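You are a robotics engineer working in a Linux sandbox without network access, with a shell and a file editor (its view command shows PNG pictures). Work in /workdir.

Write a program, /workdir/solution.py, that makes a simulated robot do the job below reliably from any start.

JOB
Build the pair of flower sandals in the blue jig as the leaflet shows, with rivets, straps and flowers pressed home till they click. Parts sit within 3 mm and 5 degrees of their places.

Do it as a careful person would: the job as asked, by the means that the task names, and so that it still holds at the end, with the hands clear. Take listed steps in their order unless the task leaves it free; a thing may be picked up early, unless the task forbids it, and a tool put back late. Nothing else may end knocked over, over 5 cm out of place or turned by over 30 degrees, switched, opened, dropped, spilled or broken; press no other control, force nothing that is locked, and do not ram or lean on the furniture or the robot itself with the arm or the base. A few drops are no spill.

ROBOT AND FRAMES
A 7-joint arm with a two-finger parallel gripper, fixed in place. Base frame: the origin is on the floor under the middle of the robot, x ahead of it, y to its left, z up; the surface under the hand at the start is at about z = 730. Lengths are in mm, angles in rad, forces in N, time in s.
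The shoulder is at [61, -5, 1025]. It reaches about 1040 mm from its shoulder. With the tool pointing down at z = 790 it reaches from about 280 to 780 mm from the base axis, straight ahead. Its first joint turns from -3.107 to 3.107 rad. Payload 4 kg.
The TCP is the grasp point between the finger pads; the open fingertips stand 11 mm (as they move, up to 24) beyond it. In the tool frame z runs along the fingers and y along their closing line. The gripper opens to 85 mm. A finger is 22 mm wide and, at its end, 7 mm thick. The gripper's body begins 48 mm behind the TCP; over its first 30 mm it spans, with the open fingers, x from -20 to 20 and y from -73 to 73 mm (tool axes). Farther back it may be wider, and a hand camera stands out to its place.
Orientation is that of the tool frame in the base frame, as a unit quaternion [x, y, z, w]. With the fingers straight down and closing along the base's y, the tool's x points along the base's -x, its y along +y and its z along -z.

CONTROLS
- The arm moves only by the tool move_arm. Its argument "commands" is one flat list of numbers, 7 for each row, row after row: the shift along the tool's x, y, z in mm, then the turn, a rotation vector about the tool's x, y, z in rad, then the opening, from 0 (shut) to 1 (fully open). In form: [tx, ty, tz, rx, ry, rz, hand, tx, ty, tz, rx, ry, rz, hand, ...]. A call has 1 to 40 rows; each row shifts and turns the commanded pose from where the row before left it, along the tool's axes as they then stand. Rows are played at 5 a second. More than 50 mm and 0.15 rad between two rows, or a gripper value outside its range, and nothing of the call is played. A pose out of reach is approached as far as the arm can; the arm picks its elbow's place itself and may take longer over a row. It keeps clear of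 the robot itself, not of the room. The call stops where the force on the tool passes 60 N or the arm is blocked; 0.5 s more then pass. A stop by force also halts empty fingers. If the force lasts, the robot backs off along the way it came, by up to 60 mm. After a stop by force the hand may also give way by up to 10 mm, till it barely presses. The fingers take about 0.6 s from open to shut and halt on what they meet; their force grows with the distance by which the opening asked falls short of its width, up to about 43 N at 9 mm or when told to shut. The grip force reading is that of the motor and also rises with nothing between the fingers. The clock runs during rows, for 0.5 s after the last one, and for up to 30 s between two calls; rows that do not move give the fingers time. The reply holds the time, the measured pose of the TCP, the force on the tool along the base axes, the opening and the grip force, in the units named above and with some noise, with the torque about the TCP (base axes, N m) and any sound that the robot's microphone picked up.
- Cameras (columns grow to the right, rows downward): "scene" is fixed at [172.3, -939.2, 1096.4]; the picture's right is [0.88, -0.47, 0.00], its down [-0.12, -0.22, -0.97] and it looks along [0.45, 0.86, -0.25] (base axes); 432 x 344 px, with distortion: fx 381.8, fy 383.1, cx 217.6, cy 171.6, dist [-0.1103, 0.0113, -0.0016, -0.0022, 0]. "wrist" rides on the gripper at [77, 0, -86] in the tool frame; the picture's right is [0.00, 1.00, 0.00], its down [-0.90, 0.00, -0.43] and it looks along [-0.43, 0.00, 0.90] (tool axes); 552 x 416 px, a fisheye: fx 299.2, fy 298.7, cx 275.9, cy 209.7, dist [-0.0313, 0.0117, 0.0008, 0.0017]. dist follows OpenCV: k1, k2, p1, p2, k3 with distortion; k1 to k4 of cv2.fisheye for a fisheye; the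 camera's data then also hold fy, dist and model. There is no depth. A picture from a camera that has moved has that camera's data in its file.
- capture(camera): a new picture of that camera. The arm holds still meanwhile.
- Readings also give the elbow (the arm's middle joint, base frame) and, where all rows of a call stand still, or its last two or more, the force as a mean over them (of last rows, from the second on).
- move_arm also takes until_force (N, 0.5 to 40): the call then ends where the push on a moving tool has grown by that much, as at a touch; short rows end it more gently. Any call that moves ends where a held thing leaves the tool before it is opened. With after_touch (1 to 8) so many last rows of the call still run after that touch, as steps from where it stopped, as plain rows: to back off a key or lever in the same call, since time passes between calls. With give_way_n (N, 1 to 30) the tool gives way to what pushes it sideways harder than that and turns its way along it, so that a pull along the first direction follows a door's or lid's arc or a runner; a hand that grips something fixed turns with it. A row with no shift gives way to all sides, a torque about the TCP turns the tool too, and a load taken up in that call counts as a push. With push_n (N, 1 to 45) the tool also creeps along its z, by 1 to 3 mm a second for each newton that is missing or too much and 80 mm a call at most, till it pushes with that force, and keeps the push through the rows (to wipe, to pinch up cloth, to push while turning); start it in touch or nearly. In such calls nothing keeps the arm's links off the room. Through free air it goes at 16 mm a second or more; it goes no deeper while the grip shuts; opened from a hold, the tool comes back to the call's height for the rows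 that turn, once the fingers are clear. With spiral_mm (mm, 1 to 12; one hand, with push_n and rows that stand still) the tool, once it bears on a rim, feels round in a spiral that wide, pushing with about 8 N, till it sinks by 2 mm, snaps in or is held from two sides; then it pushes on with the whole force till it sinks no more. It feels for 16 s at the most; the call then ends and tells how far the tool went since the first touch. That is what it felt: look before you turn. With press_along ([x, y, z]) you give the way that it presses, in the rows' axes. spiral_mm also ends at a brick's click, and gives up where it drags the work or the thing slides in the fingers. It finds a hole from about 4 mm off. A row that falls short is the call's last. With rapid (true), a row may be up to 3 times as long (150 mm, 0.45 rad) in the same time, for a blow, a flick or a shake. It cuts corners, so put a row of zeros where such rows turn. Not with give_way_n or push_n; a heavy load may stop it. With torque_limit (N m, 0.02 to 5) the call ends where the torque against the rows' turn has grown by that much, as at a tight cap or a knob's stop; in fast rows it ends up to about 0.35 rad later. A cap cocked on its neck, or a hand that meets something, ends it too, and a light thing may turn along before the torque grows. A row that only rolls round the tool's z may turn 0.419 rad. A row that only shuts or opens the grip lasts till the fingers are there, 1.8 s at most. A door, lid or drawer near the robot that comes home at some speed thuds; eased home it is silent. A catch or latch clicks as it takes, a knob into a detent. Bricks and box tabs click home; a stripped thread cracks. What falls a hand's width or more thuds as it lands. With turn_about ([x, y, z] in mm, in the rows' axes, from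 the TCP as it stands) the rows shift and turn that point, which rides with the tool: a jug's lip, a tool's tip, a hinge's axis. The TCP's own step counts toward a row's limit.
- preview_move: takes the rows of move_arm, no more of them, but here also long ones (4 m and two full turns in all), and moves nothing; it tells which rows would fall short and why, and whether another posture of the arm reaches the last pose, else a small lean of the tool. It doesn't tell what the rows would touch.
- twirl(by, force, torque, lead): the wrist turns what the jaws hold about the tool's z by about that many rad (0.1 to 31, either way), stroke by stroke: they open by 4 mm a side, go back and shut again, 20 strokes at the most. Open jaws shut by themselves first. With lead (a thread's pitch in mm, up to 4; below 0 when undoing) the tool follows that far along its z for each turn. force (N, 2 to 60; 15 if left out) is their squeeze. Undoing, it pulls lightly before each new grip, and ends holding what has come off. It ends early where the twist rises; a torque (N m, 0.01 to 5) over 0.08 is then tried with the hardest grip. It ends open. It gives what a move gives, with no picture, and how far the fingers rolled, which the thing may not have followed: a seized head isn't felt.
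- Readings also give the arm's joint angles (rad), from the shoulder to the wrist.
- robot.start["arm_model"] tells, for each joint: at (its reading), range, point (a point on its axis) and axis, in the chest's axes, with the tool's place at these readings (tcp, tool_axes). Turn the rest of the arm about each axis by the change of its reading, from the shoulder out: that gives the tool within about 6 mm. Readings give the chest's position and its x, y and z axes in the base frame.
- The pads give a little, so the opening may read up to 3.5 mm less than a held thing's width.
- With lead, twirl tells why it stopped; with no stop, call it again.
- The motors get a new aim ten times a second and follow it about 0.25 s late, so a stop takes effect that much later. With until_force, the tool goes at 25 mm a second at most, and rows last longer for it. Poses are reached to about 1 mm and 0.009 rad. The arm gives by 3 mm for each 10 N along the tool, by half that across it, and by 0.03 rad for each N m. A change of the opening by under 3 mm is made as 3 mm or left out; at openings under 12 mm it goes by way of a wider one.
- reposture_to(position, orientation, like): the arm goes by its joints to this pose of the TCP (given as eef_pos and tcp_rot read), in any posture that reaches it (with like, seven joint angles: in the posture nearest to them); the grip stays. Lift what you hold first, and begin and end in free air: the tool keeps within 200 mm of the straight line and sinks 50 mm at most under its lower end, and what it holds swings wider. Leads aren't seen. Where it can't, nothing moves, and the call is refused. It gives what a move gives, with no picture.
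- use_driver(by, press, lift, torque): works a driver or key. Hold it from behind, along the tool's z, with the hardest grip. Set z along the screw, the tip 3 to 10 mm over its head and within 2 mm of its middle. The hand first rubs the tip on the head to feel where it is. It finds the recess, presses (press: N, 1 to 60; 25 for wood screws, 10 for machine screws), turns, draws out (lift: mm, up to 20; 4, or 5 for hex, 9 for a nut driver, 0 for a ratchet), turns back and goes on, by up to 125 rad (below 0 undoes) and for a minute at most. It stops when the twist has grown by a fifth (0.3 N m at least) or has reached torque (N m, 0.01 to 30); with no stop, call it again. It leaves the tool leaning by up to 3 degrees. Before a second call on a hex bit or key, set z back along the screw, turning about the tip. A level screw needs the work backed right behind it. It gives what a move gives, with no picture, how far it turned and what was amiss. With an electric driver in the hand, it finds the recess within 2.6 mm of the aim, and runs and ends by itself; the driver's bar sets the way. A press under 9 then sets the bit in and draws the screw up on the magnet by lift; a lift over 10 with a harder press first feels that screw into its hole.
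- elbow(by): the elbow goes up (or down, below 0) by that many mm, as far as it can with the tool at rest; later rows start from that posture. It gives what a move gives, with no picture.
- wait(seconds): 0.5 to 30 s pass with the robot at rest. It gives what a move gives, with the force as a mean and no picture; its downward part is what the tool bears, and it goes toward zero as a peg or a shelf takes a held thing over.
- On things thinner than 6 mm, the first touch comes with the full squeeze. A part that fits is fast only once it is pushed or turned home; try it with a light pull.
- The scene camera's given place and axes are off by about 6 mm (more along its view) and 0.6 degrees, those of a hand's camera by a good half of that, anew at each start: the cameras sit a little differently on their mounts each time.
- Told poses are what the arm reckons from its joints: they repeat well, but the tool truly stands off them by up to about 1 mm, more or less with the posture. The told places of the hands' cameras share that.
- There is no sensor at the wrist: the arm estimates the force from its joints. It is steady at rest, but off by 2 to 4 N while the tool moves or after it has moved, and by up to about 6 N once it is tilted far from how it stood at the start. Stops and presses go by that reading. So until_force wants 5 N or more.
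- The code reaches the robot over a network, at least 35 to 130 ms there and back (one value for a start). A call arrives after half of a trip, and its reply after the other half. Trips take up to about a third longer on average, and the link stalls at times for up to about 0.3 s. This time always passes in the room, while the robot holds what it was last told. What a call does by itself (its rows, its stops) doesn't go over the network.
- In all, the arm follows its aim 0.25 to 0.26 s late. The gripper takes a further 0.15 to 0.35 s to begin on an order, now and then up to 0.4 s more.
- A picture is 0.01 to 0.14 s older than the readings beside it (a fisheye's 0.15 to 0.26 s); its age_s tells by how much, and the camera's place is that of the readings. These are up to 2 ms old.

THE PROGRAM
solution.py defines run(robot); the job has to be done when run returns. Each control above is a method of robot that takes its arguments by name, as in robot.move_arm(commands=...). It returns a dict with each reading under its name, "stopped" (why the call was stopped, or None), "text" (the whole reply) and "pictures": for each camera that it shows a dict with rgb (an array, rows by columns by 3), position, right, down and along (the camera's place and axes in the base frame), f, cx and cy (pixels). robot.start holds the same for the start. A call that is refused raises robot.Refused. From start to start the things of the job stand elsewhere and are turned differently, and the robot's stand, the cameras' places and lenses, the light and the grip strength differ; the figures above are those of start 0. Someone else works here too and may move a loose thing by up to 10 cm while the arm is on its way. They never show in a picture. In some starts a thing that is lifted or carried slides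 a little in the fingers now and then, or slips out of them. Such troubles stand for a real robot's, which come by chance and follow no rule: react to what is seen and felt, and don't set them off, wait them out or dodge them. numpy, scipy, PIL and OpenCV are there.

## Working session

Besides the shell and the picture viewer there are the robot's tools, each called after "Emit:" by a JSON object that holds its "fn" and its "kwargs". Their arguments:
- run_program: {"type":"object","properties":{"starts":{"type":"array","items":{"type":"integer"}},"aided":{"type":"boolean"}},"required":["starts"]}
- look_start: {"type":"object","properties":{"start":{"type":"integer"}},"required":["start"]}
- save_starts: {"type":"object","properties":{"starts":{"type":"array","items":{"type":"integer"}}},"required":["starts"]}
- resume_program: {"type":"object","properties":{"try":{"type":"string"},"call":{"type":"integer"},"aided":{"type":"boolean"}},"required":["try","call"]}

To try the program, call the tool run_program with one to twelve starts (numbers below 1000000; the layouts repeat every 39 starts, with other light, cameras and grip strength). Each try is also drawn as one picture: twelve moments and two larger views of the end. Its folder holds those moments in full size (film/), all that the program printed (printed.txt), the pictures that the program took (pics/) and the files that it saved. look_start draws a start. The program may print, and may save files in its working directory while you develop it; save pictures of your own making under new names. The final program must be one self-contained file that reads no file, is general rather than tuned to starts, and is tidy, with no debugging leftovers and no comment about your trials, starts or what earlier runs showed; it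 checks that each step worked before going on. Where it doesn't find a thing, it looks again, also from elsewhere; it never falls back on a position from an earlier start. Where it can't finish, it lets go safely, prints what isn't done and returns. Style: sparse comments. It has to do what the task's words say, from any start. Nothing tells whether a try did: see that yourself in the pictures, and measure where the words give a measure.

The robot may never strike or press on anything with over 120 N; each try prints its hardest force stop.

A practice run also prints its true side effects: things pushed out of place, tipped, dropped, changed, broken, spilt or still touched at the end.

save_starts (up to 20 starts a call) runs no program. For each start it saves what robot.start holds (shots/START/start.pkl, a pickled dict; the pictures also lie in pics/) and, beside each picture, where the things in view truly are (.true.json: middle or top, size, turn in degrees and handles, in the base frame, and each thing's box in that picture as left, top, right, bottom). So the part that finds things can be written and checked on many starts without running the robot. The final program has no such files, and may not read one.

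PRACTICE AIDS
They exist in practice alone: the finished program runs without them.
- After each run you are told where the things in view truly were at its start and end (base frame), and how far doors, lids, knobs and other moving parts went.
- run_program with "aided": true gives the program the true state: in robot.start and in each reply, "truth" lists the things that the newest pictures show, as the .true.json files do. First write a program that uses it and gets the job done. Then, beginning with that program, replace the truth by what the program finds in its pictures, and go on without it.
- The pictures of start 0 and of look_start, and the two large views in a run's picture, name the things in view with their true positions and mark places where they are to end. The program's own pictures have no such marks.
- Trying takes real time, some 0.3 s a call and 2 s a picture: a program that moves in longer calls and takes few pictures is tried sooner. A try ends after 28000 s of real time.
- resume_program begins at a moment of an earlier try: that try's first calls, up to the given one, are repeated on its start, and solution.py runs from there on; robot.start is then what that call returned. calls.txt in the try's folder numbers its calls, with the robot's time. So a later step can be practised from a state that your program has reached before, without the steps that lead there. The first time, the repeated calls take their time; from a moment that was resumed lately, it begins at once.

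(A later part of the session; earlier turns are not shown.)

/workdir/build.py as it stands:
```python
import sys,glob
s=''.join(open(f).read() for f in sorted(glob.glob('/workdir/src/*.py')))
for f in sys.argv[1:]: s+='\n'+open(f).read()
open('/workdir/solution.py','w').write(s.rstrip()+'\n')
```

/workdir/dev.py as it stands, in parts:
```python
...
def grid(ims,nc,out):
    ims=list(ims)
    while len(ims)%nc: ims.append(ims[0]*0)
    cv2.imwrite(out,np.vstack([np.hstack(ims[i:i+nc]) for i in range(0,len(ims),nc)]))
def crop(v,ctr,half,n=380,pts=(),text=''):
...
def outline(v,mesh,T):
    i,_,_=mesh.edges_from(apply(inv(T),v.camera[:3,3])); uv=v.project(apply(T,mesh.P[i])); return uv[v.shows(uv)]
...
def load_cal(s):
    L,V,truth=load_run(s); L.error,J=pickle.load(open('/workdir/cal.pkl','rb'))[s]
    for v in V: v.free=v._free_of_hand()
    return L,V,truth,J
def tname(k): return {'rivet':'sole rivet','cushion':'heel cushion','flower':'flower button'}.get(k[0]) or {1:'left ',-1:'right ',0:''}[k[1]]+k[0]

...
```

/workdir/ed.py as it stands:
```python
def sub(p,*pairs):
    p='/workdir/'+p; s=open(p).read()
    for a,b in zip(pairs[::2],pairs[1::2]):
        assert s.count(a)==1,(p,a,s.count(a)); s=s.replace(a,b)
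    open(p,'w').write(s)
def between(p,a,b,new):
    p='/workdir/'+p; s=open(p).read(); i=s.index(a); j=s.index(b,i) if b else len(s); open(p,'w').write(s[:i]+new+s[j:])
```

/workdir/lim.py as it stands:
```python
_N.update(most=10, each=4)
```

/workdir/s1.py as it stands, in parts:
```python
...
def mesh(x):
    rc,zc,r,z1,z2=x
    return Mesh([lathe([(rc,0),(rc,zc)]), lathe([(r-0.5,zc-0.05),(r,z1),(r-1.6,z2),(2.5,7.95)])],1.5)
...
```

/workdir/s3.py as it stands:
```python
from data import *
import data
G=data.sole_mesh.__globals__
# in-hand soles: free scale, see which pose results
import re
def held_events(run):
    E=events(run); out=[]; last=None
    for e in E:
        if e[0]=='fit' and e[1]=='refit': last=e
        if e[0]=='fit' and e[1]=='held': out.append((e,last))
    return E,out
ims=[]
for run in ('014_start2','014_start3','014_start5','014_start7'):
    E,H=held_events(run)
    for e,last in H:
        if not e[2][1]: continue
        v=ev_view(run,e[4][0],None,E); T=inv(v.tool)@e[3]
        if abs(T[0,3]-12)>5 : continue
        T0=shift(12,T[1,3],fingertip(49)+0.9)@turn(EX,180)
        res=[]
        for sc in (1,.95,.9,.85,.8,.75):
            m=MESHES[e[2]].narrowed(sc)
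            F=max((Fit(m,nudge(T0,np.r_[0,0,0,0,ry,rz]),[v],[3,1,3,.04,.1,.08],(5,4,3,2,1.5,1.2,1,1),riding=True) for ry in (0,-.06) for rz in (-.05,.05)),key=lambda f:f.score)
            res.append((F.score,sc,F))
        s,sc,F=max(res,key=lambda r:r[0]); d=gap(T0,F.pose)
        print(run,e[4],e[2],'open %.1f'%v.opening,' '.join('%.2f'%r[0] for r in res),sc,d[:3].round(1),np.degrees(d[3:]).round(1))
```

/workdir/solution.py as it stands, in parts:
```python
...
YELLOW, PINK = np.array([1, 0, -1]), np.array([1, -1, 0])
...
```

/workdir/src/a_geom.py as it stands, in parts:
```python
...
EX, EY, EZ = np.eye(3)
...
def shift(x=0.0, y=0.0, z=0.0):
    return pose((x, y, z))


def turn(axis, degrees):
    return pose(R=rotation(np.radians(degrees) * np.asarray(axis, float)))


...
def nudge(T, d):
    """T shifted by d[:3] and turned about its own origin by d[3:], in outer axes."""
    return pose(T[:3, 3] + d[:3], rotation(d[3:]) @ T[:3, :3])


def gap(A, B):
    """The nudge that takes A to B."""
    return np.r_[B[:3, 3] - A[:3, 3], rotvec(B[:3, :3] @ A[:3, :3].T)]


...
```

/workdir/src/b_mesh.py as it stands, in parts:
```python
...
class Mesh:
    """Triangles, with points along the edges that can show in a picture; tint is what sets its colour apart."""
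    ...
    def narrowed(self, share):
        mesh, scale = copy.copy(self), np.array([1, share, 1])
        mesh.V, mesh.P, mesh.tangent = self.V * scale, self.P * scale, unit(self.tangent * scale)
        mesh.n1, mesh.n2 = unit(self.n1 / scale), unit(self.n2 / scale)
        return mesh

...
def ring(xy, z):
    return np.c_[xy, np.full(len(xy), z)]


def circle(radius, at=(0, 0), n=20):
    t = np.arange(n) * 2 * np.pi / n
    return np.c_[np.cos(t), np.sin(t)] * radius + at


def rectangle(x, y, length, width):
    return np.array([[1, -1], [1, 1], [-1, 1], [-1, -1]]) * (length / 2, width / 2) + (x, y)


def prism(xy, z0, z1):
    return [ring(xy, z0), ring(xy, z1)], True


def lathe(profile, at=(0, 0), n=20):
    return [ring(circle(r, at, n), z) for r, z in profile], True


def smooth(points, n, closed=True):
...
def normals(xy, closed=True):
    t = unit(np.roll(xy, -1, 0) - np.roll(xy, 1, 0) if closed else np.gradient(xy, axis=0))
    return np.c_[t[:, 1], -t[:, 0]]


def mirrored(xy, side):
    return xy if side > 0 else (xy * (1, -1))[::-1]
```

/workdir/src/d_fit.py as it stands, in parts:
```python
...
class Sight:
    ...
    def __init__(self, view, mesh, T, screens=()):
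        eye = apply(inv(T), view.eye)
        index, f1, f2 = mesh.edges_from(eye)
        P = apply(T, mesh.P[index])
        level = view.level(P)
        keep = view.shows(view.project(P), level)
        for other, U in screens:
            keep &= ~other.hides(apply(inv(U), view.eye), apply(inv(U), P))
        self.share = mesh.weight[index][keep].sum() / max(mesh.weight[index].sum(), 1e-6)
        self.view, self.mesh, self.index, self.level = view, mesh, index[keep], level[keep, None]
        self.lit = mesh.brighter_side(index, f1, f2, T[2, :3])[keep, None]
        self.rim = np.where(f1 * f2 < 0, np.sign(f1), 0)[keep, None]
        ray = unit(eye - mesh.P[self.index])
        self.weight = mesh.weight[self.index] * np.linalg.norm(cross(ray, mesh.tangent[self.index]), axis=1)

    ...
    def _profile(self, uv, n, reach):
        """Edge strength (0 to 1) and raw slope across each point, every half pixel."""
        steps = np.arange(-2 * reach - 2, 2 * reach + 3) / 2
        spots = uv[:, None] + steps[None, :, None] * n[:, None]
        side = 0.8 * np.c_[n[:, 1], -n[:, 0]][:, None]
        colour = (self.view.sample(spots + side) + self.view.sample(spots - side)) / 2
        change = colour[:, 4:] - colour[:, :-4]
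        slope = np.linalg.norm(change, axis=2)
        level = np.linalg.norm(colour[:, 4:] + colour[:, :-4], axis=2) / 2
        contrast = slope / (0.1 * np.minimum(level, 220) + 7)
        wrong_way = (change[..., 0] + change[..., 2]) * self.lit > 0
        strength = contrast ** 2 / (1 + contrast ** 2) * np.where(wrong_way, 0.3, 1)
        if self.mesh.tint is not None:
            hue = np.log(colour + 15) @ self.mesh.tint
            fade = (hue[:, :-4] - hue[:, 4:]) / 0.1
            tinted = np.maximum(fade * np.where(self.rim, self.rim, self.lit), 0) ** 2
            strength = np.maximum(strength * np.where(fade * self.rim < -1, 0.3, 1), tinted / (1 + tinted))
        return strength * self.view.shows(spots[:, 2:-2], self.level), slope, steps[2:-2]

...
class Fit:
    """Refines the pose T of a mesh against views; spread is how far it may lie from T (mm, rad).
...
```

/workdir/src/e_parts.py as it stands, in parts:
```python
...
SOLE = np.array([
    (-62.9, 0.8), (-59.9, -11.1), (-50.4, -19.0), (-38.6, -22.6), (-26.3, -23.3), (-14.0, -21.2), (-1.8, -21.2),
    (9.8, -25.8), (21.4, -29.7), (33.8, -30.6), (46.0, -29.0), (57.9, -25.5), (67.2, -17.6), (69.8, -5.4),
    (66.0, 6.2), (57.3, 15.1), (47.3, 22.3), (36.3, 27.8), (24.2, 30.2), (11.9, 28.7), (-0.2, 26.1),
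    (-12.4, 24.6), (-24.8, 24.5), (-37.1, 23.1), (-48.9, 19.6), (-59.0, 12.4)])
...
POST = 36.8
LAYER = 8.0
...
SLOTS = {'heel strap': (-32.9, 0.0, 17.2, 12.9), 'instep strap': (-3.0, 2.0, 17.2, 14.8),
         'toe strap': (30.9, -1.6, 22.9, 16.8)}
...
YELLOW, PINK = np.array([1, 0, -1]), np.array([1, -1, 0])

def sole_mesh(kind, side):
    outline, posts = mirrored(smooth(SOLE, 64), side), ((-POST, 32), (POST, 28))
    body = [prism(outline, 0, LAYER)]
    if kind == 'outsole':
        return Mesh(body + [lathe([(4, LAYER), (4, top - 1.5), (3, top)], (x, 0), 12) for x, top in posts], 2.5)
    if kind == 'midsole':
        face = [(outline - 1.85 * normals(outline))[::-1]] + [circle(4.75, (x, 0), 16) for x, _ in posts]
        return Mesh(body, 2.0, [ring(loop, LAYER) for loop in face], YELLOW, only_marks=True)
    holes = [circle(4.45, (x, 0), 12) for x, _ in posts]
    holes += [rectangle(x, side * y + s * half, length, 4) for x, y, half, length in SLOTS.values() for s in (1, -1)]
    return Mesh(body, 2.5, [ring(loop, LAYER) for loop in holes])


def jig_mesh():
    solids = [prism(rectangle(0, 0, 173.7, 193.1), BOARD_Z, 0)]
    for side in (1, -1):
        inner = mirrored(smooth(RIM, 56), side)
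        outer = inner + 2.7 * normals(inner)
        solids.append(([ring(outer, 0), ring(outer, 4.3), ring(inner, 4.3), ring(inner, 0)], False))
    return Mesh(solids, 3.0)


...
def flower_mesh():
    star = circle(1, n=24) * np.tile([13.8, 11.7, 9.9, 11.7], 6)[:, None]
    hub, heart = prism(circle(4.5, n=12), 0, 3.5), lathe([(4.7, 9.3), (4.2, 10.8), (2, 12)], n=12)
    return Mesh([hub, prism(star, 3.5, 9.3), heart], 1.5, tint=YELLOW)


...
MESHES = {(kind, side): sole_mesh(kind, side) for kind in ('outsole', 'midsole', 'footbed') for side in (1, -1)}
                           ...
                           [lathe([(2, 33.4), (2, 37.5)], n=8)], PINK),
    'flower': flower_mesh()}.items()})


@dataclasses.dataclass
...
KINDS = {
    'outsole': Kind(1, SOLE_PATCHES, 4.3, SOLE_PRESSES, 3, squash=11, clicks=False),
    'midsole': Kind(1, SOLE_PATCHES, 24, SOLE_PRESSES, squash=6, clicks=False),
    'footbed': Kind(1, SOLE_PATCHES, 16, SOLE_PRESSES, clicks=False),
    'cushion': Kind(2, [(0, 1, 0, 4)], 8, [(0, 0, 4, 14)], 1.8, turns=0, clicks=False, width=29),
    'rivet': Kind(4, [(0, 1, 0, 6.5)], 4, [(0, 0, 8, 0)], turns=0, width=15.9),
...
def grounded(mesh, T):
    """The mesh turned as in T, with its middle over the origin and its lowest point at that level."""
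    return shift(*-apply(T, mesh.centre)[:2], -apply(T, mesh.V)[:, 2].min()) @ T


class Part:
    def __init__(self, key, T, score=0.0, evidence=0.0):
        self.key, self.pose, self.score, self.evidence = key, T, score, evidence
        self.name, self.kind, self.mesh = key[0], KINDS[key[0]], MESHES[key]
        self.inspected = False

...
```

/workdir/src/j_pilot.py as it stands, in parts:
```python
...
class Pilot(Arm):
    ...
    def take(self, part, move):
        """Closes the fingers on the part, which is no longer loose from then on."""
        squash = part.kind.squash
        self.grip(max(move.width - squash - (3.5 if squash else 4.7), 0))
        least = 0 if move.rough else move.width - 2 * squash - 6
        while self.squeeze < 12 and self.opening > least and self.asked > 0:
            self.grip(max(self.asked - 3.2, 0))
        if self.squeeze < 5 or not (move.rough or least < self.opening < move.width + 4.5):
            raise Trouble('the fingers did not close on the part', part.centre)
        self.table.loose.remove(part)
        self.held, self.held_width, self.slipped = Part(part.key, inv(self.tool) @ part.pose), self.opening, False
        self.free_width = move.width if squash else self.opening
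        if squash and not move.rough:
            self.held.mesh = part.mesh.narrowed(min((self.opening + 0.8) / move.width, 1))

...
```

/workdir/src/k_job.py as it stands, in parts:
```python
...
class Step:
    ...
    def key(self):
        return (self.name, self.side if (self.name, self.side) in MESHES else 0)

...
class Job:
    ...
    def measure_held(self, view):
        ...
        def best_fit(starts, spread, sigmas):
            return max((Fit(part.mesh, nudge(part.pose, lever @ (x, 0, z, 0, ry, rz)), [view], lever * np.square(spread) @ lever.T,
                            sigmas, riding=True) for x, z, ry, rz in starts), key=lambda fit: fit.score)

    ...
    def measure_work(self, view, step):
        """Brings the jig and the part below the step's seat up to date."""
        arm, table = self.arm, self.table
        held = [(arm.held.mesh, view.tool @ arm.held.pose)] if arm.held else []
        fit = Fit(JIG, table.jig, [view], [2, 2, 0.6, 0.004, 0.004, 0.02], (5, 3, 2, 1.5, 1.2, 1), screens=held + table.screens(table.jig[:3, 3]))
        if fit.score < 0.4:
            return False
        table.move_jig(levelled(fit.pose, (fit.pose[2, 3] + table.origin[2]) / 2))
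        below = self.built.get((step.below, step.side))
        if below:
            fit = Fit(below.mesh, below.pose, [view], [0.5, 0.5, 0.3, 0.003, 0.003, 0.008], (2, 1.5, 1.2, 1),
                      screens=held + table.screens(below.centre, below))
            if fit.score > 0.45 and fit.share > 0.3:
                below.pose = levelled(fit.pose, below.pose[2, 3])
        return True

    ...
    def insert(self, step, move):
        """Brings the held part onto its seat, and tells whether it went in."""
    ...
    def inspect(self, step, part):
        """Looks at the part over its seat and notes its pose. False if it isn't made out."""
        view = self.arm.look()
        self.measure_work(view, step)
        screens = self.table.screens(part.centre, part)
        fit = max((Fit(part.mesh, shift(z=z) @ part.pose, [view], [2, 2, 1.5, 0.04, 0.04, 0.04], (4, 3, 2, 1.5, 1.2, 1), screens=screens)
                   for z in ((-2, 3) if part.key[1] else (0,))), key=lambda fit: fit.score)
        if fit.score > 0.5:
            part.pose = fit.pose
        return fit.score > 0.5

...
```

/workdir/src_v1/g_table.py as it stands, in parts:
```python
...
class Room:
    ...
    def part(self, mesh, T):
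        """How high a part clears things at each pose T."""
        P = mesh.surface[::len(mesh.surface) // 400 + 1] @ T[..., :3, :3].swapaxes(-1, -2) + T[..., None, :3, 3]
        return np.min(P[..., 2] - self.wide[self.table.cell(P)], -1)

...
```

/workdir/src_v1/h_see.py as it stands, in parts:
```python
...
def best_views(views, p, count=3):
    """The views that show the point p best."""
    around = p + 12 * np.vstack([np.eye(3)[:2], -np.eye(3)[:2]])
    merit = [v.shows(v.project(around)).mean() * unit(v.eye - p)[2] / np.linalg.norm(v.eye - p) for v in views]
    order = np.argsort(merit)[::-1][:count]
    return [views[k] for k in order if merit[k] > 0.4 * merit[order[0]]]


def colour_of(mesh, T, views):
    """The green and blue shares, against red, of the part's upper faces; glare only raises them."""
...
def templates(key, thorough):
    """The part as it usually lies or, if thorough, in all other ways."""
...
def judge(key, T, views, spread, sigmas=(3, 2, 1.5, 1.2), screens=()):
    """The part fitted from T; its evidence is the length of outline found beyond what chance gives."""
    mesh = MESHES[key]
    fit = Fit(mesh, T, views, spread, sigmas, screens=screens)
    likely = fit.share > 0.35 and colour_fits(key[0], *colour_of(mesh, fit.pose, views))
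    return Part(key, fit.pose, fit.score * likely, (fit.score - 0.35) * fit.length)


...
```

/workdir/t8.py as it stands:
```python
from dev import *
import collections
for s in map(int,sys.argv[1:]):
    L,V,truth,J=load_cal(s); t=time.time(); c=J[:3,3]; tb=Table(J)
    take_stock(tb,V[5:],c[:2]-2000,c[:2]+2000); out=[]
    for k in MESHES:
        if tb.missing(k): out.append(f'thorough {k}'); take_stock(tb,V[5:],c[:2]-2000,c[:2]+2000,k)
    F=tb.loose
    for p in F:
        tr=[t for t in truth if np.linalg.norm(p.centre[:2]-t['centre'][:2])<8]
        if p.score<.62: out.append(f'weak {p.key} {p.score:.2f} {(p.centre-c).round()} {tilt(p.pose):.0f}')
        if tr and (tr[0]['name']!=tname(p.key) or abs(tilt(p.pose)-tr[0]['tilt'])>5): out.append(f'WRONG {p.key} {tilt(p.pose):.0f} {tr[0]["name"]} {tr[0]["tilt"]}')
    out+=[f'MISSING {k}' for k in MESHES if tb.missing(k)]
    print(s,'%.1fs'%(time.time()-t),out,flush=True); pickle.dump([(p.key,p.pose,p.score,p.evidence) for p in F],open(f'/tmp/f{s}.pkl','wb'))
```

```bash
cd /workdir && (python3 t8.py 0 2 3 4 5 6 7 8 > /tmp/a.txt 2>&1 &) ; python3 t8.py 9 10 11 12 13 14 15 16; sleep 5; cat /tmp/a.txt; cat t13.py
```

```text
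9 11.5s ["thorough ('midsole', 1)", "WRONG ('midsole', 1) 6 left midsole 0", "weak ('heel strap', 0) 0.55 [-120. -366.    2.] 4", "WRONG ('midsole', -1) 7 right midsole 0"]
10 10.8s ["thorough ('midsole', 1)", "WRONG ('midsole', 1) 7 left midsole 0", "WRONG ('midsole', -1) 6 right midsole 0"]
11 10.4s ["thorough ('midsole', 1)", "WRONG ('midsole', 1) 5 left midsole 0", "WRONG ('midsole', -1) 7 right midsole 0"]
12 10.5s ["thorough ('midsole', 1)", "WRONG ('midsole', 1) 7 left midsole 0", "WRONG ('midsole', -1) 6 right midsole 0"]
13 10.1s ["thorough ('midsole', 1)", "WRONG ('midsole', 1) 8 left midsole 0", "WRONG ('midsole', -1) 7 right midsole 0"]
14 35.0s ["thorough ('midsole', 1)", "thorough ('heel strap', 0)", "weak ('midsole', 1) 0.61 [-103.  236.  -10.] 3", "WRONG ('footbed', -1) 4 right footbed 11", "WRONG ('midsole', -1) 6 right midsole 0"]
15 11.1s ["thorough ('midsole', 1)", "WRONG ('midsole', 1) 6 left midsole 0", "WRONG ('midsole', -1) 7 right midsole 0"]
16 10.4s ["thorough ('midsole', 1)", "WRONG ('midsole', 1) 6 left midsole 0", "WRONG ('midsole', -1) 7 right midsole 0"]
0 10.5s ["thorough ('midsole', 1)", "WRONG ('midsole', 1) 8 left midsole 0", "WRONG ('footbed', 1) 3 left footbed 12", "weak ('rivet', 0) 0.61 [-179.  116.  -10.] 1", "weak ('rivet', 0) 0.51 [-185. -129.  -11.] 0", "WRONG ('midsole', -1) 7 right midsole 0"]
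2 10.9s ["thorough ('midsole', 1)", "WRONG ('midsole', 1) 7 left midsole 0", "WRONG ('flower', 0) 53 flower button 59", "WRONG ('midsole', -1) 5 right midsole 0"]
3 10.5s ["thorough ('midsole', 1)", "WRONG ('midsole', 1) 7 left midsole 0", "WRONG ('midsole', -1) 7 right midsole 0"]
4 10.6s ["thorough ('midsole', 1)", "WRONG ('midsole', 1) 8 left midsole 0", "WRONG ('midsole', -1) 8 right midsole 0"]
5 10.2s ["thorough ('midsole', 1)", "WRONG ('midsole', 1) 7 left midsole 0", "WRONG ('midsole', -1) 8 right midsole 0"]
6 10.7s ["thorough ('midsole', 1)", "WRONG ('midsole', 1) 6 left midsole 0", "WRONG ('midsole', -1) 7 right midsole 0"]
7 10.9s ["thorough ('midsole', 1)", "WRONG ('midsole', 1) 6 left midsole 0", "WRONG ('midsole', -1) 7 right midsole 0"]
8 10.3s ["thorough ('midsole', 1)", "WRONG ('midsole', -1) 5 right midsole 0"]
from dev import *
def goal_of(key,side,J,n=0):
    name=key[0]; P=J@shift(POCKET[0],side*POCKET[1],0)
    if name in ('outsole','midsole','footbed'): return P@shift(z=8*['outsole','midsole','footbed'].index(name))
    if name=='cushion': return P@shift(-POST,0,24)
    if name=='rivet': return P@(shift(-POST,0,28) if n==0 else shift(POST,0,24))
    x,y,_,_=SLOTS['toe strap' if name=='flower' else name]
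    return P@shift(x,side*y,16+33.4*(name=='flower'))
def d(T,kin): return 'pitch %.0f yaw %.0f'%(np.degrees(np.arcsin(T[2,0]) if abs(T[2,1])<.1 else np.arccos(-T[2,2])),(heading(T[:3,0])-heading(T[:3,3]-kin.shoulder)+180)%360-180)
for s,name in ((0,'footbed'),(4,'footbed'),(7,'footbed'),(10,'footbed'),(14,'footbed'),(14,'rivet'),(2,'flower'),(15,'flower'),(15,'heel strap'),(16,'heel strap'),(14,'heel strap')):
    L,V,truth,J=load_cal(s); tb=Table(J); kin=Kinematics(pickle.load(open(RUNS[s]+'/start.pkl','rb')))
    tb.loose=[Part(*p) for p in pickle.load(open(f'/tmp/f{s}.pkl','rb'))]
    for p in [p for p in tb.loose if p.name==name]:
        pl=Planner(kin,tb,p); t=time.time()
        if np.isfinite(pl.effort(p.pose,np.ones(len(pl.poor),bool))[0]).any() and not (name=='flower' and tilt(p.pose)>20): continue
        h=pl.holds(); t1=time.time(); m=pl.set_aside(h); t2=time.time(); dr=pl.drag()
        print(s,p.key,p.centre.round(),'%.1f %.1f %.1f s'%(t1-t,t2-t1,time.time()-t2),len(h))
        if m: print('    hold %.1f total %.1f w %.0f'%(h[0][0],pl.cost,m.width),d(p.pose@m.grasp,kin),'tip',apply(m.grasp,(0,0,fingertip(m.width))).round(),'->',d(m.target@m.grasp,kin),m.target[:3,3].round(),'left %.0f'%np.degrees(np.linalg.norm(Part(p.key,m.target).to_rest())))
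        if dr: print('    drag',d(dr[0],kin),apply(inv(p.pose)@dr[0],(0,0,24)).round(),dr[1].round())
```

```bash
cd /workdir && cat > t15.py <<'EOF'
from dev import *
L,V,truth,J=load_cal(5); V=V[5:]
ims=[]
for side in (1,-1):
    t=[t for t in truth if t['name']==tname(('midsole',side))][0]; key=('midsole',side); m=MESHES[key]
    T=shift(*t['centre'][:2],739)@grounded(m,turn(EZ,t['yaw']+90))
    vs=best_views(V,np.array(t['centre']))
    for sp in ([4,4,3,.1,.1,.2],[4,4,.1,.001,.001,.2]):
        p=judge(key,T,vs,sp); print(p.score,p.evidence,gap(T,p.pose),colour_of(m,p.pose,vs))
    for k2 in (('footbed',side),('outsole',side)):
        q=judge(k2,T,vs,[4,4,3,.1,.1,.2]); print(k2,q.score,q.evidence)
    for v in vs[:2]: ims.append(crop(v,np.array(t['centre']),75,450,[(outline(v,m,p.pose)[::2],(255,0,0))]))
    tp=templates(key,False)[0]; print(len(tp.points),tp.points[:,2].mean())
grid(ims,4,'/tmp/m.png')
EOF
python3 t15.py
```

```text
0.6613048026987863 96.66547418004666 [-0.74  0.18  1.9  -0.11 -0.03  0.01] [0.89 0.45]
0.5394482754326787 58.58088183961722 [-0.1   0.08  0.09 -0.   -0.   -0.01] [0.9  0.44]
('footbed', 1) 0.5270918534847463 124.22064206315319
('outsole', 1) 0.0 172.66289316890922
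100 8.0
0.6406527985232884 90.1904256497054 [ 0.18 -0.22  2.27  0.14 -0.   -0.01] [0.93 0.59]
0.5242449107097875 53.89938968707376 [ 0.49  0.11  0.13  0.   -0.    0.  ] [0.93 0.59]
('footbed', -1) 0.5490862871572479 139.63105956978262
('outsole', -1) 0.0 189.66394922929226
100 8.0
```

```bash
cd /workdir && python3 - <<'EOF'
from ed import *
between('src/e_parts.py','def sole_mesh','def jig_mesh','''def sole_mesh(kind, side):
    solids, holes = [prism(mirrored(smooth(SOLE, 64), side), 0, LAYER)], []
    for x, top in ((-POST, 32), (POST, 28)):
        if kind == 'outsole':
            solids.append(lathe([(4, LAYER), (4, top - 1.5), (3, top)], (x, 0), 12))
        else:
            holes.append(circle(4.45, (x, 0), 12))
    if kind == 'footbed':
        holes += [rectangle(x, side * y + s * half, length, 4) for x, y, half, length in SLOTS.values() for s in (1, -1)]
    return Mesh(solids, 2.5, [ring(hole, LAYER) for hole in holes])


def midsole_face(side):
    """From close by, the yellow face inside its teal border is what stands out."""
    outline = mirrored(smooth(SOLE, 64), side)
    face = [(outline - 1.85 * normals(outline))[::-1], circle(4.75, (-POST, 0), 16), circle(4.75, (POST, 0), 16)]
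    return Mesh([prism(outline, 0, LAYER)], 2.0, [ring(loop, LAYER) for loop in face], YELLOW, only_marks=True)


''')
sub('src/e_parts.py',''''flower': flower_mesh()}.items()})
''',''''flower': flower_mesh()}.items()})
CLOSE_UPS = {**MESHES, **{('midsole', side): midsole_face(side) for side in (1, -1)}}
''','''        self.name, self.kind, self.mesh = key[0], KINDS[key[0]], MESHES[key]
''','''        self.name, self.kind, self.mesh, self.close_up = key[0], KINDS[key[0]], MESHES[key], CLOSE_UPS[key]
''')
sub('src/j_pilot.py','self.held.mesh = part.mesh.narrowed(','self.held.close_up = part.close_up.narrowed(')
sub('src/k_job.py','max((Fit(part.mesh, nudge(part.pose, lever','max((Fit(part.close_up, nudge(part.pose, lever',
'max((Fit(part.mesh, shift(z=z)','max((Fit(part.close_up, shift(z=z)','fit = Fit(below.mesh,','fit = Fit(below.close_up,')
EOF
sed -i 's/m=MESHES\[e\[2\]\].narrowed/m=CLOSE_UPS[e[2]].narrowed/' s3.py; python3 s3.py | grep midsole
python3 - <<'EOF'
import sys; sys.path.insert(0,'/workdir')
from ed import *
sub('src/d_fit.py','''            fade = (hue[:, :-4] - hue[:, 4:]) / 0.1
            tinted = np.maximum(fade * np.where(self.rim, self.rim, self.lit), 0) ** 2
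            strength = np.maximum(strength * np.where(fade * self.rim < -1, 0.3, 1), tinted / (1 + tinted))
''','''            fade = np.maximum((hue[:, :-4] - hue[:, 4:]) * self.tinted / 0.1, 0)
            strength = np.maximum(strength, fade ** 2 / (1 + fade ** 2))
''','''        self.rim = np.where(f1 * f2 < 0, np.sign(f1), 0)[keep, None]
''','''        self.tinted = np.where((f1 * f2 < 0)[keep, None], np.sign(f1)[keep, None], self.lit)
''')
EOF
echo; python3 s3.py | grep midsole; (python3 t8.py 0 2 3 4 5 6 7 8 > /tmp/a.txt 2>&1 &) ; python3 t8.py 9 10 11 12 13 14 15 16; sleep 5; cat /tmp/a.txt
```

```text
014_start2 [29] ('midsole', 1) open 41.6 0.46 0.65 0.72 0.84 0.69 0.58 0.85 [-1.1 -1.   0.8] [ 1.1 -0.5  2.7]
014_start2 [58] ('midsole', 1) open 47.6 0.44 0.40 0.36 0.31 0.30 0.31 1 [-0.7  0.  -3. ] [-1.9  5.  -0.8]
014_start3 [27] ('midsole', 1) open 42.9 0.48 0.64 0.74 0.79 0.63 0.55 0.85 [-1.5 -0.6  1.7] [ 1.2 -0.   2.1]
014_start3 [41] ('midsole', -1) open 41.9 0.54 0.68 0.76 0.76 0.61 0.52 0.85 [1.1 0.5 0.2] [-0.8  1.  -3. ]
014_start5 [25] ('midsole', 1) open 43.2 0.53 0.71 0.87 0.76 0.60 0.50 0.9 [-0.5  0.3  2.1] [ 0.8 -0.1  2.8]
014_start5 [29] ('midsole', -1) open 41.3 0.49 0.57 0.72 0.82 0.72 0.59 0.85 [2.2 0.6 2.8] [ 2.   0.2 -1.6]
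014_start7 [36] ('midsole', -1) open 42.5 0.53 0.60 0.75 0.87 0.67 0.59 0.85 [-1.3  1.4  1.5] [-0.3  1.4 -1.2]

014_start2 [29] ('midsole', 1) open 41.6 0.46 0.65 0.72 0.84 0.71 0.59 0.85 [-1.1 -1.   0.8] [ 1.1 -0.5  2.7]
014_start2 [58] ('midsole', 1) open 47.6 0.44 0.40 0.36 0.31 0.31 0.30 1 [-0.7  0.  -3. ] [-1.9  5.  -0.8]
014_start3 [27] ('midsole', 1) open 42.9 0.50 0.64 0.75 0.79 0.63 0.55 0.85 [-1.5 -0.6  1.7] [ 1.2 -0.   2.1]
014_start3 [41] ('midsole', -1) open 41.9 0.54 0.69 0.76 0.76 0.61 0.52 0.85 [1.1 0.5 0.2] [-0.8  1.  -3. ]
014_start5 [25] ('midsole', 1) open 43.2 0.53 0.71 0.87 0.76 0.61 0.53 0.9 [-0.5  0.3  2.1] [ 0.8 -0.2  2.8]
014_start5 [29] ('midsole', -1) open 41.3 0.51 0.57 0.72 0.82 0.73 0.59 0.85 [2.2 0.6 2.8] [ 2.   0.2 -1.6]
014_start7 [36] ('midsole', -1) open 42.5 0.53 0.60 0.75 0.87 0.69 0.59 0.85 [-1.3  1.4  1.5] [-0.3  1.4 -1.2]
9 8.3s ["weak ('heel strap', 0) 0.55 [-120. -366.    2.] 4"]
10 7.8s []
11 7.6s []
12 7.8s []
13 8.2s []
14 30.8s ["thorough ('heel strap', 0)", "WRONG ('footbed', -1) 4 right footbed 11"]
15 7.8s []
16 7.7s []
0 7.9s ["WRONG ('footbed', 1) 3 left footbed 12", "weak ('rivet', 0) 0.59 [-185. -129.  -11.] 1"]
2 8.1s ["WRONG ('flower', 0) 53 flower button 59"]
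3 8.0s []
4 8.1s []
5 7.8s []
6 8.3s []
7 8.2s []
8 7.6s []
```

```bash
cd /workdir
python3 build.py dbg.py lim.py && python3 -c "
import ast;ast.parse(open('/workdir/solution.py').read())"
```

```text
(no output)
```

Emit:
{"fn": "run_program", "kwargs": {"starts": [0,1,2,4,5,6,7,14], "aided": true}}

```text
start 0: the program ran to its end; ended at 1048 s after 813 calls; force stops 0; side effects: none; picture: runs/017_start0/film.png
truly, at the start (base frame, mm): left outsole middle [735.0, 175.0, 755.0], turned -90.0 degrees; left midsole middle [735.0, 275.0, 743.0], turned -90.0 degrees; left footbed middle [762.0, 462.0, 741.0], turned 85.0 degrees; heel cushion middle [520.0, 60.0, 749.0], turned -90.0 degrees; right outsole middle [735.0, -165.0, 755.0], turned -90.0 degrees; right midsole middle [735.0, -265.0, 743.0], turned -90.0 degrees; right footbed middle [749.0, -455.0, 741.0], turned -17.0 degrees; heel cushion middle [520.0, -50.0, 749.0], turned -90.0 degrees; sole rivet middle [579.0, -90.0, 743.0], turned 145.0 degrees; sole rivet middle [575.0, -53.0, 743.0], turned -44.0 degrees; toe strap middle [577.0, 41.0, 748.0], turned -43.0 degrees; flower button middle [473.0, 133.0, 745.0], turned 155.0 degrees; instep strap middle [519.0, 0.0, 747.0], turned -146.0 degrees; heel strap middle [540.0, 344.0, 747.0], turned 154.0 degrees; sole rivet middle [540.0, 121.0, 743.0], turned 92.0 degrees; sole rivet middle [535.0, -124.0, 743.0], turned -11.0 degrees
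truly, at the end (base frame, mm): left outsole middle [721.0, 52.0, 769.0], turned -91.0 degrees; left midsole middle [722.0, 52.0, 765.0], turned -91.0 degrees; left footbed middle [721.0, 52.0, 773.0], turned -91.0 degrees; heel cushion middle [681.0, 53.0, 779.0], turned 149.0 degrees; right outsole middle [722.0, -42.0, 769.0], turned -89.0 degrees; right midsole middle [722.0, -42.0, 765.0], turned -89.0 degrees; right footbed middle [721.0, -42.0, 773.0], turned -89.0 degrees; heel cushion middle [681.0, -43.0, 779.0], turned -26.0 degrees; sole rivet middle [681.0, -43.0, 785.0], turned -63.0 degrees; sole rivet middle [681.0, 53.0, 785.0], turned -77.0 degrees; toe strap middle [749.0, 50.0, 788.0], turned -91.0 degrees; flower button middle [749.0, 50.0, 809.0], turned 29.0 degrees; instep strap middle [715.0, 54.0, 792.0], turned -92.0 degrees; heel strap middle [674.0, 53.0, 789.0], turned -91.0 degrees; toe strap middle [749.0, -40.0, 788.0], turned -90.0 degrees; flower button middle [749.0, -40.0, 809.0], turned 90.0 degrees
fitted 20 t 1048 wall 2043 ['part is not where it was']

start 1: the program ran to its end; ended at 1483 s after 1111 calls; force stops 0; side effects: fs left flower on the floor; picture: runs/017_start1/film.png
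truly, at the start (base frame, mm): left outsole middle [585.0, 225.0, 755.0], turned -90.0 degrees; left midsole middle [585.0, 325.0, 743.0], turned -90.0 degrees; left footbed middle [585.0, 425.0, 743.0], turned -90.0 degrees; heel cushion middle [370.0, 110.0, 749.0], turned -90.0 degrees; right outsole middle [585.0, -115.0, 755.0], turned -90.0 degrees; right midsole middle [559.0, -205.0, 743.0], turned 93.0 degrees; right footbed middle [378.0, -319.0, 743.0], turned -10.0 degrees; heel cushion middle [370.0, 0.0, 749.0], turned -90.0 degrees; sole rivet middle [460.0, 121.0, 743.0], turned -176.0 degrees; sole rivet middle [389.0, 150.0, 743.0], turned 78.0 degrees; toe strap middle [384.0, 55.0, 748.0], turned 170.0 degrees; flower button middle [338.0, 328.0, 745.0], turned 97.0 degrees; instep strap middle [332.0, 283.0, 747.0], turned -19.0 degrees; heel strap middle [446.0, 454.0, 747.0], turned 14.0 degrees; sole rivet middle [453.0, 208.0, 743.0], turned -158.0 degrees; sole rivet middle [398.0, -40.0, 743.0], turned -33.0 degrees
truly, at the end (base frame, mm): left outsole middle [570.0, 101.0, 769.0], turned -90.0 degrees; left midsole middle [570.0, 100.0, 765.0], turned -90.0 degrees; left footbed middle [570.0, 101.0, 773.0], turned -90.0 degrees; heel cushion middle [529.0, 101.0, 779.0], turned -158.0 degrees; right outsole middle [571.0, 7.0, 769.0], turned -90.0 degrees; right midsole middle [572.0, 7.0, 765.0], turned -90.0 degrees; right footbed middle [572.0, 7.0, 773.0], turned -90.0 degrees; heel cushion middle [531.0, 7.0, 779.0], turned -88.0 degrees; sole rivet middle [529.0, 101.0, 785.0], turned -175.0 degrees; toe strap middle [598.0, 100.0, 788.0], turned -90.0 degrees; instep strap middle [564.0, 103.0, 792.0], turned -89.0 degrees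; heel strap middle [523.0, 101.0, 789.0], turned -90.0 degrees; sole rivet middle [531.0, 7.0, 785.0], turned -29.0 degrees; toe strap middle [599.0, 9.0, 788.0], turned -90.0 degrees; flower button middle [598.0, 100.0, 809.0], turned 30.0 degrees; instep strap middle [566.0, 5.0, 792.0], turned -90.0 degrees
Stopped: dev limit. Not done: right flower.
fitted 19 t 1483 wall 2277 ['part is not where it was', 'part is not where it was', 'part did not go home', 'part is not where it was', 'part is not where it was', 'part is not where it was', 'part is not where it was']

start 2: the program ran to its end; ended at 1101 s after 855 calls; force stops 0; side effects: none; picture: runs/017_start2/film.png
truly, at the start (base frame, mm): left outsole middle [585.0, 175.0, 755.0], turned -90.0 degrees; left midsole middle [585.0, 275.0, 743.0], turned -90.0 degrees; left footbed middle [609.0, 390.0, 743.0], turned 4.0 degrees; heel cushion middle [370.0, 60.0, 749.0], turned -90.0 degrees; right outsole middle [585.0, -165.0, 755.0], turned -90.0 degrees; right midsole middle [538.0, -266.0, 743.0], turned 113.0 degrees; right footbed middle [535.0, -454.0, 741.0], turned -31.0 degrees; heel cushion middle [370.0, -50.0, 749.0], turned -90.0 degrees; sole rivet middle [471.0, 137.0, 743.0], turned 53.0 degrees; sole rivet middle [469.0, -186.0, 743.0], turned 99.0 degrees; toe strap middle [401.0, 127.0, 748.0], turned -5.0 degrees; flower button middle [309.0, -104.0, 741.0], turned -153.0 degrees; instep strap middle [386.0, 272.0, 747.0], turned 20.0 degrees; heel strap middle [412.0, 416.0, 747.0], turned -123.0 degrees; sole rivet middle [443.0, 69.0, 743.0], turned -16.0 degrees; sole rivet middle [430.0, -75.0, 743.0], turned -90.0 degrees
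truly, at the end (base frame, mm): left outsole middle [572.0, 52.0, 769.0], turned -91.0 degrees; left midsole middle [572.0, 52.0, 765.0], turned -91.0 degrees; left footbed middle [572.0, 53.0, 773.0], turned -91.0 degrees; heel cushion middle [532.0, 53.0, 779.0], turned -67.0 degrees; right outsole middle [571.0, -42.0, 769.0], turned -90.0 degrees; right midsole middle [571.0, -42.0, 765.0], turned -90.0 degrees; right footbed middle [571.0, -42.0, 773.0], turned -90.0 degrees; heel cushion middle [531.0, -42.0, 779.0], turned -91.0 degrees; toe strap middle [600.0, 51.0, 788.0], turned -91.0 degrees; flower button middle [600.0, 51.0, 809.0], turned 89.0 degrees; instep strap middle [565.0, -44.0, 792.0], turned -90.0 degrees; heel strap middle [525.0, 54.0, 789.0], turned -91.0 degrees; sole rivet middle [531.0, 53.0, 785.0], turned 73.0 degrees; sole rivet middle [530.0, -42.0, 785.0], turned 62.0 degrees; toe strap middle [599.0, -40.0, 788.0], turned -90.0 degrees; flower button middle [599.0, -40.0, 809.0], turned -31.0 degrees
fitted 20 t 1101 wall 2020 ['part is not where it was']

start 4: the program ran to its end; ended at 1029 s after 832 calls; force stops 0; side effects: none; picture: runs/017_start4/film.png
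truly, at the start (base frame, mm): left outsole middle [685.0, 325.0, 755.0], turned -90.0 degrees; left midsole middle [706.0, 409.0, 743.0], turned -89.0 degrees; left footbed middle [650.0, 604.0, 742.0], turned -150.0 degrees; heel cushion middle [470.0, 210.0, 749.0], turned -90.0 degrees; right outsole middle [685.0, -15.0, 755.0], turned -90.0 degrees; right midsole middle [685.0, -115.0, 743.0], turned -90.0 degrees; right footbed middle [591.0, -295.0, 742.0], turned 14.0 degrees; heel cushion middle [470.0, 100.0, 749.0], turned -90.0 degrees; sole rivet middle [516.0, 183.0, 743.0], turned 56.0 degrees; sole rivet middle [517.0, 299.0, 743.0], turned 106.0 degrees; toe strap middle [575.0, 354.0, 748.0], turned 35.0 degrees; flower button middle [434.0, 258.0, 745.0], turned -177.0 degrees; instep strap middle [439.0, 359.0, 747.0], turned 161.0 degrees; heel strap middle [557.0, 503.0, 747.0], turned 104.0 degrees; sole rivet middle [487.0, 28.0, 743.0], turned 3.0 degrees; sole rivet middle [484.0, -35.0, 743.0], turned -105.0 degrees
truly, at the end (base frame, mm): left outsole middle [670.0, 202.0, 769.0], turned -89.0 degrees; left midsole middle [670.0, 203.0, 765.0], turned -89.0 degrees; left footbed middle [671.0, 202.0, 773.0], turned -89.0 degrees; heel cushion middle [630.0, 202.0, 779.0], turned -94.0 degrees; right outsole middle [671.0, 109.0, 769.0], turned -90.0 degrees; right midsole middle [672.0, 109.0, 765.0], turned -90.0 degrees; right footbed middle [672.0, 109.0, 773.0], turned -90.0 degrees; heel cushion middle [631.0, 109.0, 779.0], turned -147.0 degrees; sole rivet middle [630.0, 202.0, 785.0], turned -4.0 degrees; toe strap middle [698.0, 201.0, 788.0], turned -89.0 degrees; flower button middle [698.0, 201.0, 809.0], turned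 30.0 degrees; instep strap middle [664.0, 204.0, 792.0], turned 91.0 degrees; heel strap middle [624.0, 201.0, 789.0], turned -89.0 degrees; sole rivet middle [631.0, 109.0, 785.0], turned -25.0 degrees; toe strap middle [699.0, 111.0, 788.0], turned -90.0 degrees; flower button middle [699.0, 111.0, 809.0], turned 89.0 degrees
fitted 20 t 1029 wall 2024 ['part left fingers']

start 5: the program ran to its end; ended at 783 s after 660 calls; force stops 0; side effects: none; picture: runs/017_start5/film.png
truly, at the start (base frame, mm): left outsole middle [635.0, 275.0, 755.0], turned -90.0 degrees; left midsole middle [635.0, 375.0, 743.0], turned -90.0 degrees; left footbed middle [622.0, 497.0, 743.0], turned -162.0 degrees; heel cushion middle [420.0, 160.0, 749.0], turned -90.0 degrees; right outsole middle [635.0, -65.0, 755.0], turned -90.0 degrees; right midsole middle [635.0, -165.0, 743.0], turned -90.0 degrees; right footbed middle [565.0, -357.0, 741.0], turned -172.0 degrees; heel cushion middle [420.0, 50.0, 749.0], turned -90.0 degrees; sole rivet middle [462.0, 267.0, 743.0], turned 98.0 degrees; sole rivet middle [458.0, 193.0, 743.0], turned -87.0 degrees; toe strap middle [505.0, 275.0, 758.0], turned -90.0 degrees; flower button middle [396.0, 325.0, 745.0], turned -83.0 degrees; instep strap middle [486.0, 372.0, 747.0], turned -52.0 degrees; heel strap middle [404.0, 471.0, 747.0], turned 174.0 degrees; sole rivet middle [510.0, 58.0, 743.0], turned 75.0 degrees; sole rivet middle [438.0, 114.0, 743.0], turned 28.0 degrees
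truly, at the end (base frame, mm): left outsole middle [621.0, 152.0, 769.0], turned -90.0 degrees; left midsole middle [622.0, 152.0, 765.0], turned -90.0 degrees; left footbed middle [622.0, 152.0, 773.0], turned -90.0 degrees; heel cushion middle [581.0, 152.0, 779.0], turned -149.0 degrees; right outsole middle [621.0, 58.0, 769.0], turned -90.0 degrees; right midsole middle [622.0, 58.0, 765.0], turned -91.0 degrees; right footbed middle [622.0, 58.0, 773.0], turned -91.0 degrees; heel cushion middle [581.0, 58.0, 779.0], turned -3.0 degrees; toe strap middle [649.0, 151.0, 788.0], turned -89.0 degrees; flower button middle [649.0, 151.0, 809.0], turned 151.0 degrees; instep strap middle [615.0, 154.0, 792.0], turned -89.0 degrees; heel strap middle [575.0, 152.0, 789.0], turned -90.0 degrees; sole rivet middle [581.0, 152.0, 785.0], turned 74.0 degrees; sole rivet middle [581.0, 58.0, 785.0], turned 27.0 degrees; toe strap middle [649.0, 59.0, 788.0], turned -91.0 degrees; flower button middle [649.0, 59.0, 809.0], turned 30.0 degrees
fitted 20 t 783 wall 1486 []

start 6: the program ran to its end; ended at 865 s after 759 calls; force stops 0; side effects: none; picture: runs/017_start6/film.png
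truly, at the start (base frame, mm): left outsole middle [635.0, 225.0, 755.0], turned -90.0 degrees; left midsole middle [635.0, 325.0, 743.0], turned -90.0 degrees; left footbed middle [597.0, 490.0, 743.0], turned -14.0 degrees; heel cushion middle [420.0, 110.0, 749.0], turned -90.0 degrees; right outsole middle [635.0, -115.0, 755.0], turned -90.0 degrees; right midsole middle [635.0, -215.0, 743.0], turned -90.0 degrees; right footbed middle [623.0, -387.0, 743.0], turned 60.0 degrees; heel cushion middle [420.0, 0.0, 749.0], turned -90.0 degrees; sole rivet middle [471.0, -10.0, 743.0], turned -120.0 degrees; sole rivet middle [427.0, 70.0, 743.0], turned -115.0 degrees; toe strap middle [505.0, 225.0, 758.0], turned -90.0 degrees; flower button middle [466.0, 283.0, 745.0], turned 155.0 degrees; instep strap middle [408.0, 316.0, 747.0], turned 68.0 degrees; heel strap middle [489.0, 409.0, 759.0], turned 158.0 degrees; sole rivet middle [489.0, 149.0, 743.0], turned -69.0 degrees; sole rivet middle [473.0, -152.0, 743.0], turned 3.0 degrees
truly, at the end (base frame, mm): left outsole middle [613.0, 89.0, 772.0], turned -75.0 degrees; left midsole middle [613.0, 89.0, 768.0], turned -75.0 degrees; left footbed middle [614.0, 90.0, 776.0], turned -75.0 degrees; heel cushion middle [574.0, 80.0, 784.0], turned 178.0 degrees; right outsole middle [621.0, 7.0, 769.0], turned -90.0 degrees; right midsole middle [622.0, 7.0, 765.0], turned -90.0 degrees; right footbed middle [622.0, 7.0, 773.0], turned -90.0 degrees; heel cushion middle [581.0, 7.0, 779.0], turned -94.0 degrees; sole rivet middle [581.0, 7.0, 785.0], turned -148.0 degrees; sole rivet middle [646.0, 99.0, 783.0], turned 16.0 degrees; toe strap middle [505.0, 225.0, 758.0], turned -90.0 degrees; flower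 button middle [466.0, 283.0, 745.0], turned 155.0 degrees; instep strap middle [603.0, -132.0, 762.0], turned 87.0 degrees; heel strap middle [568.0, 79.0, 794.0], turned -75.0 degrees; sole rivet middle [574.0, 80.0, 790.0], turned -80.0 degrees; sole rivet middle [655.0, 7.0, 781.0], turned -117.0 degrees
Stopped: dev limit. Not done: left instep strap, right instep strap, left toe strap, right toe strap, left flower, right flower.
fitted 14 t 864 wall 2023 ['arm did not get there']

start 7: the program ran to its end; ended at 974 s after 770 calls; force stops 0; side effects: none; picture: runs/017_start7/film.png
truly, at the start (base frame, mm): left outsole middle [685.0, 375.0, 755.0], turned -90.0 degrees; left midsole middle [685.0, 475.0, 743.0], turned -90.0 degrees; left footbed middle [647.0, 676.0, 740.0], turned -156.0 degrees; heel cushion middle [470.0, 260.0, 749.0], turned -90.0 degrees; right outsole middle [685.0, 35.0, 755.0], turned -90.0 degrees; right midsole middle [685.0, -65.0, 743.0], turned -90.0 degrees; right footbed middle [634.0, -251.0, 742.0], turned 173.0 degrees; heel cushion middle [470.0, 150.0, 749.0], turned -90.0 degrees; sole rivet middle [488.0, 21.0, 743.0], turned 154.0 degrees; sole rivet middle [546.0, 91.0, 743.0], turned 129.0 degrees; toe strap middle [499.0, 301.0, 748.0], turned -9.0 degrees; flower button middle [423.0, 188.0, 745.0], turned 72.0 degrees; instep strap middle [441.0, 444.0, 747.0], turned -68.0 degrees; heel strap middle [498.0, 506.0, 747.0], turned 174.0 degrees; sole rivet middle [508.0, 163.0, 743.0], turned -64.0 degrees; sole rivet middle [550.0, 198.0, 743.0], turned -81.0 degrees
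truly, at the end (base frame, mm): left outsole middle [671.0, 252.0, 769.0], turned -89.0 degrees; left midsole middle [671.0, 252.0, 765.0], turned -89.0 degrees; left footbed middle [670.0, 251.0, 773.0], turned -89.0 degrees; heel cushion middle [630.0, 251.0, 779.0], turned -32.0 degrees; right outsole middle [670.0, 159.0, 769.0], turned -90.0 degrees; right midsole middle [670.0, 159.0, 765.0], turned -90.0 degrees; right footbed middle [671.0, 159.0, 773.0], turned -90.0 degrees; heel cushion middle [630.0, 159.0, 779.0], turned -118.0 degrees; sole rivet middle [630.0, 159.0, 785.0], turned 131.0 degrees; toe strap middle [698.0, 250.0, 788.0], turned -90.0 degrees; flower button middle [698.0, 250.0, 809.0], turned 32.0 degrees; instep strap middle [664.0, 253.0, 792.0], turned -89.0 degrees; heel strap middle [623.0, 251.0, 789.0], turned -89.0 degrees; sole rivet middle [630.0, 252.0, 785.0], turned 132.0 degrees; toe strap middle [698.0, 160.0, 788.0], turned -90.0 degrees; flower button middle [698.0, 160.0, 809.0], turned 30.0 degrees
fitted 20 t 974 wall 1828 ['part left fingers']

start 14: the program ran to its end; ended at 1106 s after 856 calls; force stops 0; side effects: none; picture: runs/017_start14/film.png
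truly, at the start (base frame, mm): left outsole middle [685.0, 175.0, 755.0], turned -90.0 degrees; left midsole middle [567.0, 241.0, 743.0], turned -3.0 degrees; left footbed middle [623.0, 473.0, 739.0], turned -101.0 degrees; heel cushion middle [470.0, 60.0, 749.0], turned -90.0 degrees; right outsole middle [685.0, -165.0, 755.0], turned -90.0 degrees; right midsole middle [685.0, -265.0, 743.0], turned -90.0 degrees; right footbed middle [675.0, -449.0, 741.0], turned 105.0 degrees; heel cushion middle [470.0, -50.0, 749.0], turned -90.0 degrees; sole rivet middle [551.0, -107.0, 743.0], turned 14.0 degrees; toe strap middle [504.0, 102.0, 748.0], turned -173.0 degrees; flower button middle [493.0, 261.0, 745.0], turned 81.0 degrees; instep strap middle [423.0, 237.0, 747.0], turned -80.0 degrees; heel strap middle [663.0, 379.0, 747.0], turned 161.0 degrees; sole rivet middle [592.0, -144.0, 743.0], turned -102.0 degrees; sole rivet middle [504.0, -10.0, 743.0], turned 51.0 degrees; toe strap middle [534.0, -162.0, 748.0], turned 82.0 degrees
truly, at the end (base frame, mm): left outsole middle [671.0, 52.0, 769.0], turned -90.0 degrees; left midsole middle [671.0, 52.0, 765.0], turned -89.0 degrees; left footbed middle [670.0, 52.0, 773.0], turned -90.0 degrees; heel cushion middle [630.0, 52.0, 779.0], turned -120.0 degrees; right outsole middle [671.0, -43.0, 769.0], turned -90.0 degrees; right midsole middle [671.0, -43.0, 765.0], turned -90.0 degrees; right footbed middle [671.0, -43.0, 773.0], turned -90.0 degrees; heel cushion middle [631.0, -43.0, 779.0], turned -115.0 degrees; sole rivet middle [631.0, -43.0, 785.0], turned 17.0 degrees; toe strap middle [698.0, 51.0, 788.0], turned -90.0 degrees; flower button middle [699.0, -41.0, 809.0], turned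 -90.0 degrees; instep strap middle [664.0, 54.0, 792.0], turned 91.0 degrees; heel strap middle [623.0, 52.0, 789.0], turned -90.0 degrees; sole rivet middle [630.0, 52.0, 785.0], turned -38.0 degrees; toe strap middle [699.0, -41.0, 788.0], turned -90.0 degrees; flower button middle [698.0, 51.0, 809.0], turned 31.0 degrees
fitted 20 t 1106 wall 2003 []
```

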